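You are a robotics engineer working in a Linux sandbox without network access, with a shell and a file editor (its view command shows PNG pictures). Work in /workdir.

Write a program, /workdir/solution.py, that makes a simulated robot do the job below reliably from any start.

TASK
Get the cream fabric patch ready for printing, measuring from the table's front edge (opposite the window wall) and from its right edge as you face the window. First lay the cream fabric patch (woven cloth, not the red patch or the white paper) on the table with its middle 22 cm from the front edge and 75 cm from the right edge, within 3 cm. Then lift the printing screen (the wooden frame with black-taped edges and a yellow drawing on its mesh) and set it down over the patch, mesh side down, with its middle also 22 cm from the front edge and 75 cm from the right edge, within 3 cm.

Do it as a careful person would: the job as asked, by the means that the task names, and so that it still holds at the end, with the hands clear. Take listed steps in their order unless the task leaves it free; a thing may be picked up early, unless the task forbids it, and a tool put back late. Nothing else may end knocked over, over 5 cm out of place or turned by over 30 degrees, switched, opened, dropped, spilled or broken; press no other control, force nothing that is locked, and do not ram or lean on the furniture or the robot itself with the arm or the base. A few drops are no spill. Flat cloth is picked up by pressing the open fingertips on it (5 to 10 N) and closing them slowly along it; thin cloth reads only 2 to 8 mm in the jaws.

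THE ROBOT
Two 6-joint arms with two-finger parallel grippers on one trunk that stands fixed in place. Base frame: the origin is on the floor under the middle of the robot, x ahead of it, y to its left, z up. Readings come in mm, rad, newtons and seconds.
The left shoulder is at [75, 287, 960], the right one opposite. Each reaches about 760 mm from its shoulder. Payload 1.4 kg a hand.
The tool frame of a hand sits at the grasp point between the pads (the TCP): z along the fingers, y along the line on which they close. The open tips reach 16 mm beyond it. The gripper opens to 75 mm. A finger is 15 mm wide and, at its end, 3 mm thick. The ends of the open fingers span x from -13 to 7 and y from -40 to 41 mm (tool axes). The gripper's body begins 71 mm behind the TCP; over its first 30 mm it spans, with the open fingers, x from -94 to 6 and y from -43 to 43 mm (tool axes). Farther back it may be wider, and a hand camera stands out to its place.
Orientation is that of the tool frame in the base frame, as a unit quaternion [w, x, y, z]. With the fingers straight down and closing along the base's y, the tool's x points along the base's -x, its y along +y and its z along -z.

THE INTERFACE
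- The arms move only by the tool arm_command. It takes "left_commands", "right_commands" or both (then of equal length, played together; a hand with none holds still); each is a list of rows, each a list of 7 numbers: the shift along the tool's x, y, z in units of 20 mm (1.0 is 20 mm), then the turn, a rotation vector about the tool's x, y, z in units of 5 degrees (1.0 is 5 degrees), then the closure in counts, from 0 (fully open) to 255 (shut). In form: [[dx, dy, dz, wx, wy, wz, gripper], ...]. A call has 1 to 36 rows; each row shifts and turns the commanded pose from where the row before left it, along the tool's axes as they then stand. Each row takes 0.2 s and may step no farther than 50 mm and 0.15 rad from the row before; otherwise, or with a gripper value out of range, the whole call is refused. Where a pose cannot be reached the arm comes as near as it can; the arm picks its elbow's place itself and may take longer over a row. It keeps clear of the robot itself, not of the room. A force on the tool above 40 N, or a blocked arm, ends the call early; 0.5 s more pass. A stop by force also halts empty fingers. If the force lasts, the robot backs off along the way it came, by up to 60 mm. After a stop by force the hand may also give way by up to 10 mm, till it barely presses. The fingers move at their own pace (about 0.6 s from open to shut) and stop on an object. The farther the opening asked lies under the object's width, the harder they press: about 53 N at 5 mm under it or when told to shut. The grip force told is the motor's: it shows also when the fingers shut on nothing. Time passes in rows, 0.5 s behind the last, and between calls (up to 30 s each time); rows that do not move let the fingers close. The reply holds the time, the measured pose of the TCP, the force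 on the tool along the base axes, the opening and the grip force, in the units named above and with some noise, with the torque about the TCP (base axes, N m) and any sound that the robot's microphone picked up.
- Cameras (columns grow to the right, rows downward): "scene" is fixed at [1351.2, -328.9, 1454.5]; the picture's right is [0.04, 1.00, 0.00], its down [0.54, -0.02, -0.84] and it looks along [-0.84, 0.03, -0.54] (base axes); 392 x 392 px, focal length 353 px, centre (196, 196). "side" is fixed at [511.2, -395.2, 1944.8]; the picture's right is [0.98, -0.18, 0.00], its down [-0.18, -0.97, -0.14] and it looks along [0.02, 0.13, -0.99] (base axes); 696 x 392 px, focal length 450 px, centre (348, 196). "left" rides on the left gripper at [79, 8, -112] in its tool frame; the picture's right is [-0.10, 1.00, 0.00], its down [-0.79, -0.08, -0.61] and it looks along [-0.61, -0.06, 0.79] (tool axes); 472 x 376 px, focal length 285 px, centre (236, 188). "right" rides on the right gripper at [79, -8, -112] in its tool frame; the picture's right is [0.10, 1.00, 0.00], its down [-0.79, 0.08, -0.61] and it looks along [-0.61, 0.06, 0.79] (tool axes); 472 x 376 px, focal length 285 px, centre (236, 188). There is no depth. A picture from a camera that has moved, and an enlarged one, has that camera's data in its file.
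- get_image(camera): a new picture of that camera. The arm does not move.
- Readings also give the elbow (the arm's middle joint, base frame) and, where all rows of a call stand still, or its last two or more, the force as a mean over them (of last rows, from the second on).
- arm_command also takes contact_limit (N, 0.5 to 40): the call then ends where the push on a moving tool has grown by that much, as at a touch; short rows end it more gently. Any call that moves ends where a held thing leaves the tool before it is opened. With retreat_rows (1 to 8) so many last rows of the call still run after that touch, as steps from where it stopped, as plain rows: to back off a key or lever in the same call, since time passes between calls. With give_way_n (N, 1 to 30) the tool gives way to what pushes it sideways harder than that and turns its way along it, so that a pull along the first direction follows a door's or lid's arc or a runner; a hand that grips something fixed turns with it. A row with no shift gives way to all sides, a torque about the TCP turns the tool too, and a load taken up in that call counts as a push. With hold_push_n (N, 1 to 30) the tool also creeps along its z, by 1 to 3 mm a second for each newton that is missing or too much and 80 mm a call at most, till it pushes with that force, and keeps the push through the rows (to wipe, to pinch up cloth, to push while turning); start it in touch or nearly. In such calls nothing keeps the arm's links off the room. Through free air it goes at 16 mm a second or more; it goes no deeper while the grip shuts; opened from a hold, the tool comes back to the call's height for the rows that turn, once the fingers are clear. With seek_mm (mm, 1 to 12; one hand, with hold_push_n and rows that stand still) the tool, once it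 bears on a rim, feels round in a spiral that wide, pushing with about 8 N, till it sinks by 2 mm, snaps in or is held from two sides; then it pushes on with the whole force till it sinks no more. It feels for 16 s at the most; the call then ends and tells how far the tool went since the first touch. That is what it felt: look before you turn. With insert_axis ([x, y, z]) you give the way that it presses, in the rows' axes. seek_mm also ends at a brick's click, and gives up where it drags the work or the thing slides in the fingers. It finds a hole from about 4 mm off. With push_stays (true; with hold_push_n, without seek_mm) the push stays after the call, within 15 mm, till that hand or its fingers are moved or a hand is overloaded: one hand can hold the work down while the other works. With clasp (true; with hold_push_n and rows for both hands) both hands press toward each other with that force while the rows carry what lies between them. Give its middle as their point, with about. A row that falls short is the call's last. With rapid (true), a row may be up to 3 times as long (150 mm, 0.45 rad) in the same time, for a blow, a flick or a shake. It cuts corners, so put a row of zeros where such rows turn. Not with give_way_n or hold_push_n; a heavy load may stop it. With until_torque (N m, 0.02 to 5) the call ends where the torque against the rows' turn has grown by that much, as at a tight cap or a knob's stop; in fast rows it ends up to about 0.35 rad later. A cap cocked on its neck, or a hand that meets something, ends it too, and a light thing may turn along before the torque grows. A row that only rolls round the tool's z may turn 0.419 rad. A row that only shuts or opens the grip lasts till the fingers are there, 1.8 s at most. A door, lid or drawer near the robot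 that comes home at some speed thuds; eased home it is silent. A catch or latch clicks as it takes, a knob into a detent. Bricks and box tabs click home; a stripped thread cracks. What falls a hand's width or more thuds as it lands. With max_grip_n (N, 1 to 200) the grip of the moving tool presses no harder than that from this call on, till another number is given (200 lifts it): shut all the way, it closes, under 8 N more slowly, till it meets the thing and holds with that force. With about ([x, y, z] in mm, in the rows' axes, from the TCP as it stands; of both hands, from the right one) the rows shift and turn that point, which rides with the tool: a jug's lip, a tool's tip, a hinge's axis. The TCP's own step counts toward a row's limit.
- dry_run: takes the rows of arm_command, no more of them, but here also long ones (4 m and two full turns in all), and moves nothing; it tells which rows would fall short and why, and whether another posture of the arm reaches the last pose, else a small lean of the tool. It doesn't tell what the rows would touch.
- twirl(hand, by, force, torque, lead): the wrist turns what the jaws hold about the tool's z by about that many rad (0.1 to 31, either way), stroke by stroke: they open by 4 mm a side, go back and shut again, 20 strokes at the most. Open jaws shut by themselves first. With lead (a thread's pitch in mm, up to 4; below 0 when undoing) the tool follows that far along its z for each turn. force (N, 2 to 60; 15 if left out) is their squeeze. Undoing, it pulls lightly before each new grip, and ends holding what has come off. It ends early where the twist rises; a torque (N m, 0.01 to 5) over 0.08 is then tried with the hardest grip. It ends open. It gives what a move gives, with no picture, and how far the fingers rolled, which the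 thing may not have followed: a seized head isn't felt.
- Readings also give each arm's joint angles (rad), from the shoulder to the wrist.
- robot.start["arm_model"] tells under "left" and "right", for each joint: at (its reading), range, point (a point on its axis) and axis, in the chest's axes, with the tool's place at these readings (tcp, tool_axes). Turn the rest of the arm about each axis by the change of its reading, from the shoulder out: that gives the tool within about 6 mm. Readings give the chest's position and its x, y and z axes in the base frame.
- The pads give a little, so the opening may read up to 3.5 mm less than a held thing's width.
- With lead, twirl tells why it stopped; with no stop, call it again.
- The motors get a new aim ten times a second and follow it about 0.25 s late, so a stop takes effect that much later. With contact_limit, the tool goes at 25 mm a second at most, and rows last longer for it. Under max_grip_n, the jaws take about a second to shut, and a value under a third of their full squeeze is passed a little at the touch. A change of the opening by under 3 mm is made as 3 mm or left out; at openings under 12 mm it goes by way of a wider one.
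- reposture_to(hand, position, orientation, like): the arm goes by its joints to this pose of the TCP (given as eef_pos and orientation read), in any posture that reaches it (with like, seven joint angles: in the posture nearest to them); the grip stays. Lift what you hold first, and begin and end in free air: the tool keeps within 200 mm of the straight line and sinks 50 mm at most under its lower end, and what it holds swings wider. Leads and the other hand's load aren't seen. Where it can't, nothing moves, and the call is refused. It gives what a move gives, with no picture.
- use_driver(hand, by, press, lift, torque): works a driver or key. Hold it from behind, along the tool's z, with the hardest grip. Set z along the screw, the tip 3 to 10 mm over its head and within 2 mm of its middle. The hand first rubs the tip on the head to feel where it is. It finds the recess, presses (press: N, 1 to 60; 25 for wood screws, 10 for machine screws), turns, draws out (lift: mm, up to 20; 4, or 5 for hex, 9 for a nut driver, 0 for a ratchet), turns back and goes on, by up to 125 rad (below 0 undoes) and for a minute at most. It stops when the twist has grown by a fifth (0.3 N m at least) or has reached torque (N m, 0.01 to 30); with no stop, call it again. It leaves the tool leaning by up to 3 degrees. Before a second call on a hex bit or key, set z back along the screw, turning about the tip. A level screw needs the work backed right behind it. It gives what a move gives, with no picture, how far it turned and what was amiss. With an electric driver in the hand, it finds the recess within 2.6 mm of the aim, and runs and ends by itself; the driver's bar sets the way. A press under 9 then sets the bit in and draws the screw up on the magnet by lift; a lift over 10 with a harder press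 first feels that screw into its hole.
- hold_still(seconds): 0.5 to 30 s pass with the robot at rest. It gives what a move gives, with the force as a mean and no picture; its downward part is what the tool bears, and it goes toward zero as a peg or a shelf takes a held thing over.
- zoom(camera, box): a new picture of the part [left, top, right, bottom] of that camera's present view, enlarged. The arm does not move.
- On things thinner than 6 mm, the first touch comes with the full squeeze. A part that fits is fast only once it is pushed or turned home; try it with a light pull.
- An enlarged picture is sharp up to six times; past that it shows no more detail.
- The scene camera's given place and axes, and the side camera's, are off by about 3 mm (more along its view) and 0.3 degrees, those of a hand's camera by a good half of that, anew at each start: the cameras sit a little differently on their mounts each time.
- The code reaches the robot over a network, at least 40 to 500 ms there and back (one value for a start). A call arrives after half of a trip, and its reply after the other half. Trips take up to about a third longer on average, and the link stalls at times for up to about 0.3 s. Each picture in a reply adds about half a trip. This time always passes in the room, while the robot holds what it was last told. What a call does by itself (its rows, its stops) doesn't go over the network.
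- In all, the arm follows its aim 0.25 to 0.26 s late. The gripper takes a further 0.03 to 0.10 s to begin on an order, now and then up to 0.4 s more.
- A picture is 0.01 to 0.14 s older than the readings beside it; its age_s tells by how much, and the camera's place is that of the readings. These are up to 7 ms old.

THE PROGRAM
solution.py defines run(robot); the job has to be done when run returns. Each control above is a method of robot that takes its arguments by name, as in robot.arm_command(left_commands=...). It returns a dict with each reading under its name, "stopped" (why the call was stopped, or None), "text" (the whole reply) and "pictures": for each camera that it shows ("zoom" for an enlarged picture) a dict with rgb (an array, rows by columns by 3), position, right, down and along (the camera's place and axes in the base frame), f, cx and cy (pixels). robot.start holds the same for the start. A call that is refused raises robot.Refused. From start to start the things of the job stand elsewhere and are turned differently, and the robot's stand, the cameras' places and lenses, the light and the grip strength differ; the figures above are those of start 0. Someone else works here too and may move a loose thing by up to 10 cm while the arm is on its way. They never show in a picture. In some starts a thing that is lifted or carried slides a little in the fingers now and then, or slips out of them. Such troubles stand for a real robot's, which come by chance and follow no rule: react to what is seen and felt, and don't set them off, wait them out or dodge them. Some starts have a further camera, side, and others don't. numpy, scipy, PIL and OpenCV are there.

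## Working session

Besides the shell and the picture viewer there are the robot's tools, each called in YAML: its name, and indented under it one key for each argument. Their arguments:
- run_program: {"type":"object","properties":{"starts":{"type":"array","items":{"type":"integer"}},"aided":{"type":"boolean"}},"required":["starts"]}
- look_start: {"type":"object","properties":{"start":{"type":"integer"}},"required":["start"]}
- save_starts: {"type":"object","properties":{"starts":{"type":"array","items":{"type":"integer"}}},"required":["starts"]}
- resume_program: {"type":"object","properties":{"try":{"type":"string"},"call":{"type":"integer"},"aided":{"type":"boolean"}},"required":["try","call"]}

Start 0 reads:
clock: 0.0
left_eef_pos: [252.7, 102.1, 1010.6]
left_orientation: [0.0, 0.001, 1.0, -0.004]
left_contact_force: [0.3, -0.9, -0.6]
left_moment: [-0.03, 0.01, 0.03]
left_grip_width: 74.9
left_grip_force: 0.0
left_joint angles: [0.693, 0.14, 0.0, 1.553, 1.442, 1.564, 0.691]
left_elbow: [104.1, 263.9, 1221.1]
right_eef_pos: [304.7, -136.0, 1010.5]
right_orientation: [0.003, -0.002, 1.0, 0.001]
right_contact_force: [-0.9, -0.5, 0.7]
right_moment: [0.0, -0.02, -0.02]
right_grip_width: 74.9
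right_grip_force: 0.1
right_joint angles: [0.517, 0.234, 0.0, 1.442, 1.461, 1.571, 0.513]
right_elbow: [129.9, -259.8, 1217.0]
chest position: [-0.0, 0.0, 959.9]
chest axes: [[1.0, -0.0002, 0.0], [0.0002, 1.0, 0.0], [0.0, 0.0, 1.0]]
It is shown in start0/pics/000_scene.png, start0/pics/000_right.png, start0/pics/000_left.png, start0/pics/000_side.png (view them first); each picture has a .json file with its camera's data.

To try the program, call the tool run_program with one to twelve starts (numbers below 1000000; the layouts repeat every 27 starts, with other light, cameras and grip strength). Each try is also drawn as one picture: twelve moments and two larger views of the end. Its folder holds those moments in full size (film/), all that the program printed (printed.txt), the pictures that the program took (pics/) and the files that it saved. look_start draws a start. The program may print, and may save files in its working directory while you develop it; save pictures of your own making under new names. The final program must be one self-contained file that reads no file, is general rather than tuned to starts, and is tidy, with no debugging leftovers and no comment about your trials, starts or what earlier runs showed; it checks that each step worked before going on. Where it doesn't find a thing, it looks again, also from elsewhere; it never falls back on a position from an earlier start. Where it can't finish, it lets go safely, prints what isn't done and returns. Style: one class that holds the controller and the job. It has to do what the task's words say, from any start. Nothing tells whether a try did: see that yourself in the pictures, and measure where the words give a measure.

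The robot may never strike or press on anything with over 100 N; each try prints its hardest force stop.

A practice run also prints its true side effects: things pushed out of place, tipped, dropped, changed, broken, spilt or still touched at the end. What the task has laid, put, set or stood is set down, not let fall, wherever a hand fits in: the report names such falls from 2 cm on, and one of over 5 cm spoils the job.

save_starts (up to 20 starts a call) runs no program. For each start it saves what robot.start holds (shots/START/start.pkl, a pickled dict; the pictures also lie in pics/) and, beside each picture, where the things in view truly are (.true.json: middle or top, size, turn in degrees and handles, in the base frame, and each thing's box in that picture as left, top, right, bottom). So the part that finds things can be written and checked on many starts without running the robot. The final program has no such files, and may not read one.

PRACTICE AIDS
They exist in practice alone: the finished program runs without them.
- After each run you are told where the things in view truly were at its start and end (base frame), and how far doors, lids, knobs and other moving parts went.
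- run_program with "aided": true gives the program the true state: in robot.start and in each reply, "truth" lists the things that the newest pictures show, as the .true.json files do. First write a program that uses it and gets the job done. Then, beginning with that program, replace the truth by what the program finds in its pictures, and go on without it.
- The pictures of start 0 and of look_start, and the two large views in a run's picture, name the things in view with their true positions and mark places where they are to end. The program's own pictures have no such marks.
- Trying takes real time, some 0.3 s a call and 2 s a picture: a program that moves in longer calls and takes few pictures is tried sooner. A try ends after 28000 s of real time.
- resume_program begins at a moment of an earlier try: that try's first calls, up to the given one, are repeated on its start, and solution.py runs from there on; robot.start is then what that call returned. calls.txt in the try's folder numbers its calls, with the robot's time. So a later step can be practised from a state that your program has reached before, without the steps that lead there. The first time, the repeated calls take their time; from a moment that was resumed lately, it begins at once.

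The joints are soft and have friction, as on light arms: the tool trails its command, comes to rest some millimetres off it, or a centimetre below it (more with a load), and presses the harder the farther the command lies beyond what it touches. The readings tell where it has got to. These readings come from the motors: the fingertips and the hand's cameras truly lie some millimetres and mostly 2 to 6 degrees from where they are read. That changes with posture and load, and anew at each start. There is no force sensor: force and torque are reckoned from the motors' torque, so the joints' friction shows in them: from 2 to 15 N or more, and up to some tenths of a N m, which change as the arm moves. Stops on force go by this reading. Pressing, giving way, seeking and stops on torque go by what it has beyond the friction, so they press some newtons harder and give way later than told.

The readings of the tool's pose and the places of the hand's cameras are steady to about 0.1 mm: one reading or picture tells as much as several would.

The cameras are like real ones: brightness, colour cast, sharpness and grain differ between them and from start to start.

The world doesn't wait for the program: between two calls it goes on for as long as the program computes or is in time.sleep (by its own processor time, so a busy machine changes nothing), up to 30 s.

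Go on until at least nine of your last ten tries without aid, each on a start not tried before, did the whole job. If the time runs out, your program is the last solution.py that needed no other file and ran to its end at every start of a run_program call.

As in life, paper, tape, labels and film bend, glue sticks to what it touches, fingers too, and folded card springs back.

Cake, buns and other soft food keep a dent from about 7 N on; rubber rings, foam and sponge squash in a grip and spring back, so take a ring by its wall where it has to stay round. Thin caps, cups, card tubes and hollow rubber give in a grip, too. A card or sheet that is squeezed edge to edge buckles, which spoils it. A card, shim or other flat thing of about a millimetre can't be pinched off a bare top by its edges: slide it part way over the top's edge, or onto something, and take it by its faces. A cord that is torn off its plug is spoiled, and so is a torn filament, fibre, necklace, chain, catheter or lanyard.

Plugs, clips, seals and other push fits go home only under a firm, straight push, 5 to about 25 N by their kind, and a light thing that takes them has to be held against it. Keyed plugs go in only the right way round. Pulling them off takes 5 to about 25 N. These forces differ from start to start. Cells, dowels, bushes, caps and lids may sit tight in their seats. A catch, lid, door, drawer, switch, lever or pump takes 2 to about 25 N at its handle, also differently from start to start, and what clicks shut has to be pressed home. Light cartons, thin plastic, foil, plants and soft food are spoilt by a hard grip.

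```bash
cd /workdir; ls -laR . | head -50; cat start0/pics/*.json; nproc; free -g; python3 -c "import sys,cv2,scipy,numpy;print(sys.version,cv2.__version__,scipy.__version__,numpy.__version__)"
```

```text
.:
total 16
drwxr-xr-x  4 agent agent 4096 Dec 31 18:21 .
drwxr-xr-x 22 root  root  4096 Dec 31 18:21 ..
drwxr-xr-x  2 agent agent 4096 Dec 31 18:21 pics
drwxr-xr-x  3 agent agent 4096 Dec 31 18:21 start0

./pics:
total 8
drwxr-xr-x 2 agent agent 4096 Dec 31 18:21 .
drwxr-xr-x 4 agent agent 4096 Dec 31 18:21 ..

./start0:
total 12
drwxr-xr-x 3 agent agent 4096 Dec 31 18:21 .
drwxr-xr-x 4 agent agent 4096 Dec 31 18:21 ..
drwxr-xr-x 2 agent agent 4096 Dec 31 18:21 pics

./start0/pics:
total 1160
drwxr-xr-x 2 agent agent   4096 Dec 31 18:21 .
drwxr-xr-x 3 agent agent   4096 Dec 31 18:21 ..
-rw-r--r-- 1 agent agent    194 Jan  1  1970 000_left.json
-rw-r--r-- 1 agent agent 258536 Jan  1  1970 000_left.png
-rw-r--r-- 1 agent agent    196 Jan  1  1970 000_right.json
-rw-r--r-- 1 agent agent 237160 Jan  1  1970 000_right.png
-rw-r--r-- 1 agent agent    197 Jan  1  1970 000_scene.json
-rw-r--r-- 1 agent agent 214467 Jan  1  1970 000_scene.png
-rw-r--r-- 1 agent agent    197 Jan  1  1970 000_side.json
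-rw-r--r-- 1 agent agent 442412 Jan  1  1970 000_side.png
{"position": [174.8, 111.3, 1123.2], "right": [0.099, 0.995, -0.009], "down": [0.7874, -0.0729, 0.612], "along": [0.6083, -0.0677, -0.7908], "f": 285.2, "cx": 236.0, "cy": 188.0, "age_s": 0.125}{"position": [225.9, -144.9, 1123.2], "right": [-0.101, 0.9949, 0.0018], "down": [0.7837, 0.0785, 0.6162], "along": [0.6129, 0.0638, -0.7875], "f": 285.2, "cx": 236.0, "cy": 188.0, "age_s": 0.105}{"position": [1351.2, -328.9, 1454.5], "right": [0.0371, 0.9993, 0.0], "down": [0.5357, -0.0199, -0.8442], "along": [-0.8436, 0.0313, -0.5361], "f": 353.2, "cx": 196.0, "cy": 196.0, "age_s": 0.136}{"position": [511.2, -395.2, 1944.8], "right": [0.9839, -0.1789, 0.0], "down": [-0.1772, -0.9748, -0.1355], "along": [0.0242, 0.1333, -0.9908], "f": 450.0, "cx": 348.0, "cy": 196.0, "age_s": 0.108}2
               total        used        free      shared  buff/cache   available
Mem:               3           0           3           0           0           3
Swap:              0           0           0
3.13.15 (main, Aug  5 2026, 12:25:43) [GCC 15.3.0] 4.12.0 1.16.1 2.3.5
```

View /workdir/start0/pics/000_scene.png

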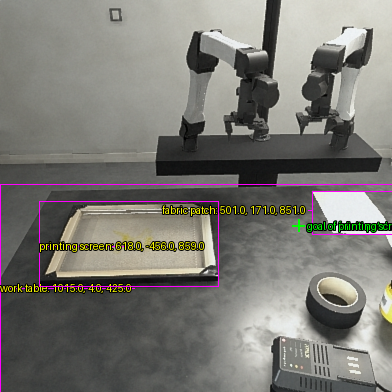

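View /workdir/start0/pics/000_side.png

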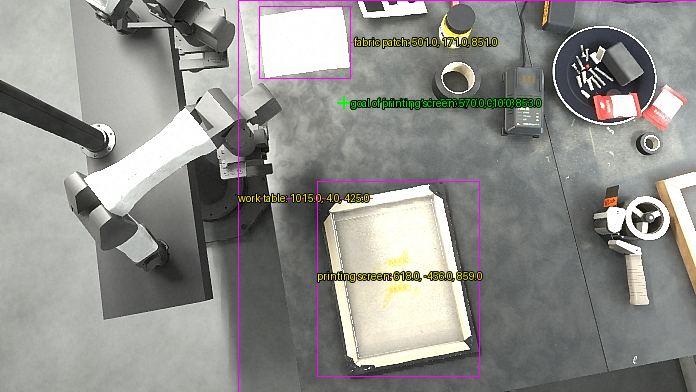

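View /workdir/start0/pics/000_left.png

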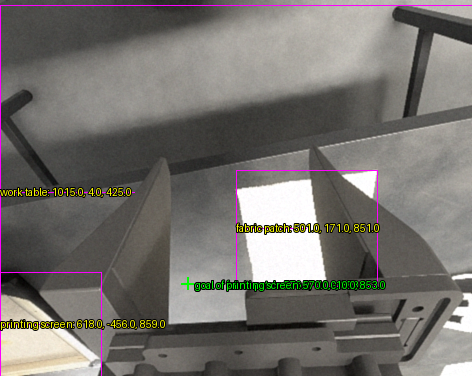

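View /workdir/start0/pics/000_right.png

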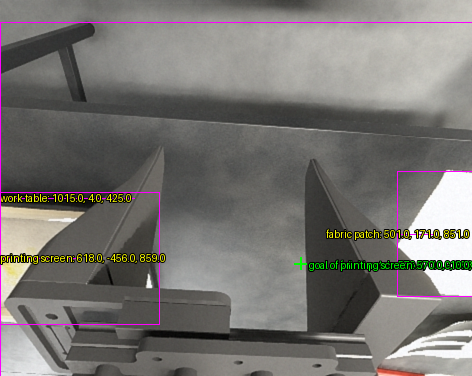

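save_starts:
  starts: [0,1,2,3,4,5,6,7,8,9,10,11,12,13,14,15,16,17,18,19]

```text
shots/0: start.pkl, pics/000_scene.true.json, pics/000_right.true.json, pics/000_left.true.json, pics/000_side.true.json
shots/1: start.pkl, pics/000_scene.true.json, pics/000_right.true.json, pics/000_left.true.json, pics/000_side.true.json
shots/2: start.pkl, pics/000_scene.true.json, pics/000_right.true.json, pics/000_left.true.json, pics/000_side.true.json
shots/3: start.pkl, pics/000_scene.true.json, pics/000_right.true.json, pics/000_left.true.json, pics/000_side.true.json
shots/4: start.pkl, pics/000_scene.true.json, pics/000_right.true.json, pics/000_left.true.json, pics/000_side.true.json
shots/5: start.pkl, pics/000_scene.true.json, pics/000_right.true.json, pics/000_left.true.json, pics/000_side.true.json
shots/6: start.pkl, pics/000_scene.true.json, pics/000_right.true.json, pics/000_left.true.json, pics/000_side.true.json
shots/7: start.pkl, pics/000_scene.true.json, pics/000_right.true.json, pics/000_left.true.json, pics/000_side.true.json
shots/8: start.pkl, pics/000_scene.true.json, pics/000_right.true.json, pics/000_left.true.json, pics/000_side.true.json
shots/9: start.pkl, pics/000_scene.true.json, pics/000_right.true.json, pics/000_left.true.json, pics/000_side.true.json
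shots/10: start.pkl, pics/000_scene.true.json, pics/000_right.true.json, pics/000_left.true.json, pics/000_side.true.json
shots/11: start.pkl, pics/000_scene.true.json, pics/000_right.true.json, pics/000_left.true.json, pics/000_side.true.json
shots/12: start.pkl, pics/000_scene.true.json, pics/000_right.true.json, pics/000_left.true.json, pics/000_side.true.json
shots/13: start.pkl, pics/000_scene.true.json, pics/000_right.true.json, pics/000_left.true.json, pics/000_side.true.json
shots/14: start.pkl, pics/000_scene.true.json, pics/000_right.true.json, pics/000_left.true.json, pics/000_side.true.json
shots/15: start.pkl, pics/000_scene.true.json, pics/000_right.true.json, pics/000_left.true.json, pics/000_side.true.json
shots/16: start.pkl, pics/000_scene.true.json, pics/000_right.true.json, pics/000_left.true.json, pics/000_side.true.json
shots/17: start.pkl, pics/000_scene.true.json, pics/000_right.true.json, pics/000_left.true.json, pics/000_side.true.json
shots/18: start.pkl, pics/000_scene.true.json, pics/000_right.true.json, pics/000_left.true.json, pics/000_side.true.json
shots/19: start.pkl, pics/000_scene.true.json, pics/000_right.true.json, pics/000_left.true.json, pics/000_side.true.json
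```

save_starts:
  starts: [20,21,22,23,24,25,26,27,28,29,30,31,32,33,34,35,36,37,38,39]

```text
shots/20: start.pkl, pics/000_scene.true.json, pics/000_right.true.json, pics/000_left.true.json, pics/000_side.true.json
shots/21: start.pkl, pics/000_scene.true.json, pics/000_right.true.json, pics/000_left.true.json, pics/000_side.true.json
shots/22: start.pkl, pics/000_scene.true.json, pics/000_right.true.json, pics/000_left.true.json, pics/000_side.true.json
shots/23: start.pkl, pics/000_scene.true.json, pics/000_right.true.json, pics/000_left.true.json, pics/000_side.true.json
shots/24: start.pkl, pics/000_scene.true.json, pics/000_right.true.json, pics/000_left.true.json, pics/000_side.true.json
shots/25: start.pkl, pics/000_scene.true.json, pics/000_right.true.json, pics/000_left.true.json, pics/000_side.true.json
shots/26: start.pkl, pics/000_scene.true.json, pics/000_right.true.json, pics/000_left.true.json, pics/000_side.true.json
shots/27: start.pkl, pics/000_scene.true.json, pics/000_right.true.json, pics/000_left.true.json, pics/000_side.true.json
shots/28: start.pkl, pics/000_scene.true.json, pics/000_right.true.json, pics/000_left.true.json, pics/000_side.true.json
shots/29: start.pkl, pics/000_scene.true.json, pics/000_right.true.json, pics/000_left.true.json, pics/000_side.true.json
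shots/30: start.pkl, pics/000_scene.true.json, pics/000_right.true.json, pics/000_left.true.json, pics/000_side.true.json
shots/31: start.pkl, pics/000_scene.true.json, pics/000_right.true.json, pics/000_left.true.json, pics/000_side.true.json
shots/32: start.pkl, pics/000_scene.true.json, pics/000_right.true.json, pics/000_left.true.json, pics/000_side.true.json
shots/33: start.pkl, pics/000_scene.true.json, pics/000_right.true.json, pics/000_left.true.json, pics/000_side.true.json
shots/34: start.pkl, pics/000_scene.true.json, pics/000_right.true.json, pics/000_left.true.json, pics/000_side.true.json
shots/35: start.pkl, pics/000_scene.true.json, pics/000_right.true.json, pics/000_left.true.json, pics/000_side.true.json
shots/36: start.pkl, pics/000_scene.true.json, pics/000_right.true.json, pics/000_left.true.json, pics/000_side.true.json
shots/37: start.pkl, pics/000_scene.true.json, pics/000_right.true.json, pics/000_left.true.json, pics/000_side.true.json
shots/38: start.pkl, pics/000_scene.true.json, pics/000_right.true.json, pics/000_left.true.json, pics/000_side.true.json
shots/39: start.pkl, pics/000_scene.true.json, pics/000_right.true.json, pics/000_left.true.json, pics/000_side.true.json
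```

```bash
cd /workdir; ls shots/0 shots/0/pics; cat shots/0/pics/000_side.true.json; echo; python3 -c "
import pickle,numpy as np
d=pickle.load(open('shots/0/start.pkl','rb'))
for k,v in d.items():
    if k=='pictures':
        for c,p in v.items(): print(c,{a:(b if a!='rgb' else (b.shape,b.dtype)) for a,b in p.items()})
    else: print(k,':',v)
"
```

```text
shots/0:
pics
start.pkl

shots/0/pics:
000_left.json
000_left.png
000_left.true.json
000_right.json
000_right.png
000_right.true.json
000_scene.json
000_scene.png
000_scene.true.json
000_side.json
000_side.png
000_side.true.json
{"time_s": 0.0, "things": [{"name": "fabric patch", "centre": [501.0, 171.0, 851.0], "corners": [[614.0, 249.0, 851.0], [396.0, 259.0, 851.0], [387.0, 90.0, 851.0], [605.0, 79.0, 851.0]], "top_z": 851.0, "own_corners": [[387.0, 90.0, 851.0], [605.0, 79.0, 851.0], [614.0, 249.0, 851.0], [396.0, 259.0, 851.0]], "lies_open": 1.0, "box": [259, 6, 350, 78]}, {"name": "work table", "centre": [1015.0, 4.0, 425.0], "size": [1532.0, 1330.0, 850.0], "yaw": -90.0, "tilt": 0, "foot_top_z": [0.0, 850.0], "box": [238, 0, 696, 392]}, {"name": "printing screen", "centre": [618.0, -456.0, 859.0], "size": [406.0, 308.0, 18.0], "yaw": -90.0, "tilt": 0, "foot_top_z": [850.0, 868.0], "box": [317, 181, 479, 376]}]}
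stopped : None
text : clock: 0.0
left_eef_pos: [252.7, 102.1, 1010.6]
left_orientation: [0.0, 0.001, 1.0, -0.004]
left_contact_force: [0.3, -0.9, -0.6]
left_moment: [-0.03, 0.01, 0.03]
left_grip_width: 74.9
left_grip_force: 0.0
left_joint angles: [0.693, 0.14, 0.0, 1.553, 1.442, 1.564, 0.691]
left_elbow: [104.1, 263.9, 1221.1]
right_eef_pos: [304.7, -136.0, 1010.5]
right_orientation: [0.003, -0.002, 1.0, 0.001]
right_contact_force: [-0.9, -0.5, 0.7]
right_moment: [0.0, -0.02, -0.02]
right_grip_width: 74.9
right_grip_force: 0.1
right_joint angles: [0.517, 0.234, 0.0, 1.442, 1.461, 1.571, 0.513]
right_elbow: [129.9, -259.8, 1217.0]
chest position: [-0.0, 0.0, 959.9]
chest axes: [[1.0, -0.0002, 0.0], [0.0002, 1.0, 0.0], [0.0, 0.0, 1.0]]
clock : 0.0
left_eef_pos : [252.7, 102.1, 1010.6]
left_orientation : [0.0, 0.001, 1.0, -0.004]
left_contact_force : [0.3, -0.9, -0.6]
left_moment : [-0.03, 0.01, 0.03]
left_grip_width : 74.9
left_grip_force : 0.0
left_joint angles : [0.693, 0.14, 0.0, 1.553, 1.442, 1.564, 0.691]
left_elbow : [104.1, 263.9, 1221.1]
right_eef_pos : [304.7, -136.0, 1010.5]
right_orientation : [0.003, -0.002, 1.0, 0.001]
right_contact_force : [-0.9, -0.5, 0.7]
right_moment : [0.0, -0.02, -0.02]
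right_grip_width : 74.9
right_grip_force : 0.1
right_joint angles : [0.517, 0.234, 0.0, 1.442, 1.461, 1.571, 0.513]
right_elbow : [129.9, -259.8, 1217.0]
chest position : [-0.0, 0.0, 959.9]
chest axes : [[1.0, -0.0002, 0.0], [0.0002, 1.0, 0.0], [0.0, 0.0, 1.0]]
scene {'position': array([1351.2, -328.9, 1454.5]), 'right': array([0.0371, 0.9993, 0.    ]), 'down': array([ 0.5357, -0.0199, -0.8442]), 'along': array([-0.8436,  0.0313, -0.5361]), 'f': 353.2, 'cx': 196.0, 'cy': 196.0, 'age_s': 0.136, 'rgb': ((392, 392, 3), dtype('uint8'))}
right {'position': array([ 225.9, -144.9, 1123.2]), 'right': array([-0.101 ,  0.9949,  0.0018]), 'down': array([0.7837, 0.0785, 0.6162]), 'along': array([ 0.6129,  0.0638, -0.7875]), 'f': 285.2, 'cx': 236.0, 'cy': 188.0, 'age_s': 0.105, 'rgb': ((376, 472, 3), dtype('uint8'))}
left {'position': array([ 174.8,  111.3, 1123.2]), 'right': array([ 0.099,  0.995, -0.009]), 'down': array([ 0.7874, -0.0729,  0.612 ]), 'along': array([ 0.6083, -0.0677, -0.7908]), 'f': 285.2, 'cx': 236.0, 'cy': 188.0, 'age_s': 0.125, 'rgb': ((376, 472, 3), dtype('uint8'))}
side {'position': array([ 511.2, -395.2, 1944.8]), 'right': array([ 0.9839, -0.1789,  0.    ]), 'down': array([-0.1772, -0.9748, -0.1355]), 'along': array([ 0.0242,  0.1333, -0.9908]), 'f': 450.0, 'cx': 348.0, 'cy': 196.0, 'age_s': 0.108, 'rgb': ((392, 696, 3), dtype('uint8'))}
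arm_model : {'left': {'at': [0.69255, 0.14015, 0.0, 1.55404, 1.44217, 1.56347, 0.69185], 'range': [[-2.58309, 3.01942], [-1.53589, 2.05949], [0.0, 0.0], [0.03491, 3.05433], [-1.53589, 1.53589], [0.03491, 3.10669], [-2.05949, 2.05949]], 'point': [[60.0, 300.0, -40.9], [75.4, 287.2, 0.0], [75.4, 287.2, 0.0], [103.7, 263.7, 261.4], [296.5, 103.7, 290.8], [327.3, 78.3, 217.0], [296.9, 103.2, 181.5]], 'axis': [[0.0, 0.0, -1.0], [0.6385, 0.7696, 0.0], [0.0, 0.0, 0.0], [0.6385, 0.7696, 0.0], [0.6385, 0.7696, 0.0], [0.7696, -0.6385, 0.0054], [0.0005, 0.0091, 1.0]], 'slides': [False, False, False, False, False, False, False], 'tcp': [252.8, 102.0, 50.6], 'tool_axes': [[-1.0, 0.0008, 0.0005], [0.0008, 1.0, -0.0091], [-0.0005, -0.0091, -1.0]]}, 'right': {'at': [0.51749, 0.23318, 0.0, 1.44164, 1.46102, 1.57149, 0.51295], 'range': [[-2.58309, 3.01942], [-1.53589, 2.05949], [0.0, 0.0], [0.03491, 3.05433], [-1.53589, 1.53589], [0.03491, 3.10669], [-2.05949, 2.05949]], 'point': [[60.0, -300.0, -40.9], [77.4, -290.1, 0.0], [77.4, -290.1, 0.0], [130.4, -259.9, 256.9], [347.6, -136.3, 291.1], [382.3, -116.6, 217.3], [348.1, -136.0, 181.8]], 'axis': [[0.0, 0.0, 1.0], [-0.4946, 0.8691, 0.0], [0.0, 0.0, 0.0], [-0.4946, 0.8691, 0.0], [-0.4946, 0.8691, 0.0], [-0.8691, -0.4946, -0.0057], [0.0052, 0.0022, -1.0]], 'slides': [False, False, False, False, False, False, False], 'tcp': [304.8, -135.9, 50.5], 'tool_axes': [[-1.0, -0.0044, -0.0053], [-0.0044, 1.0, 0.0022], [0.0052, 0.0022, -1.0]]}}
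```

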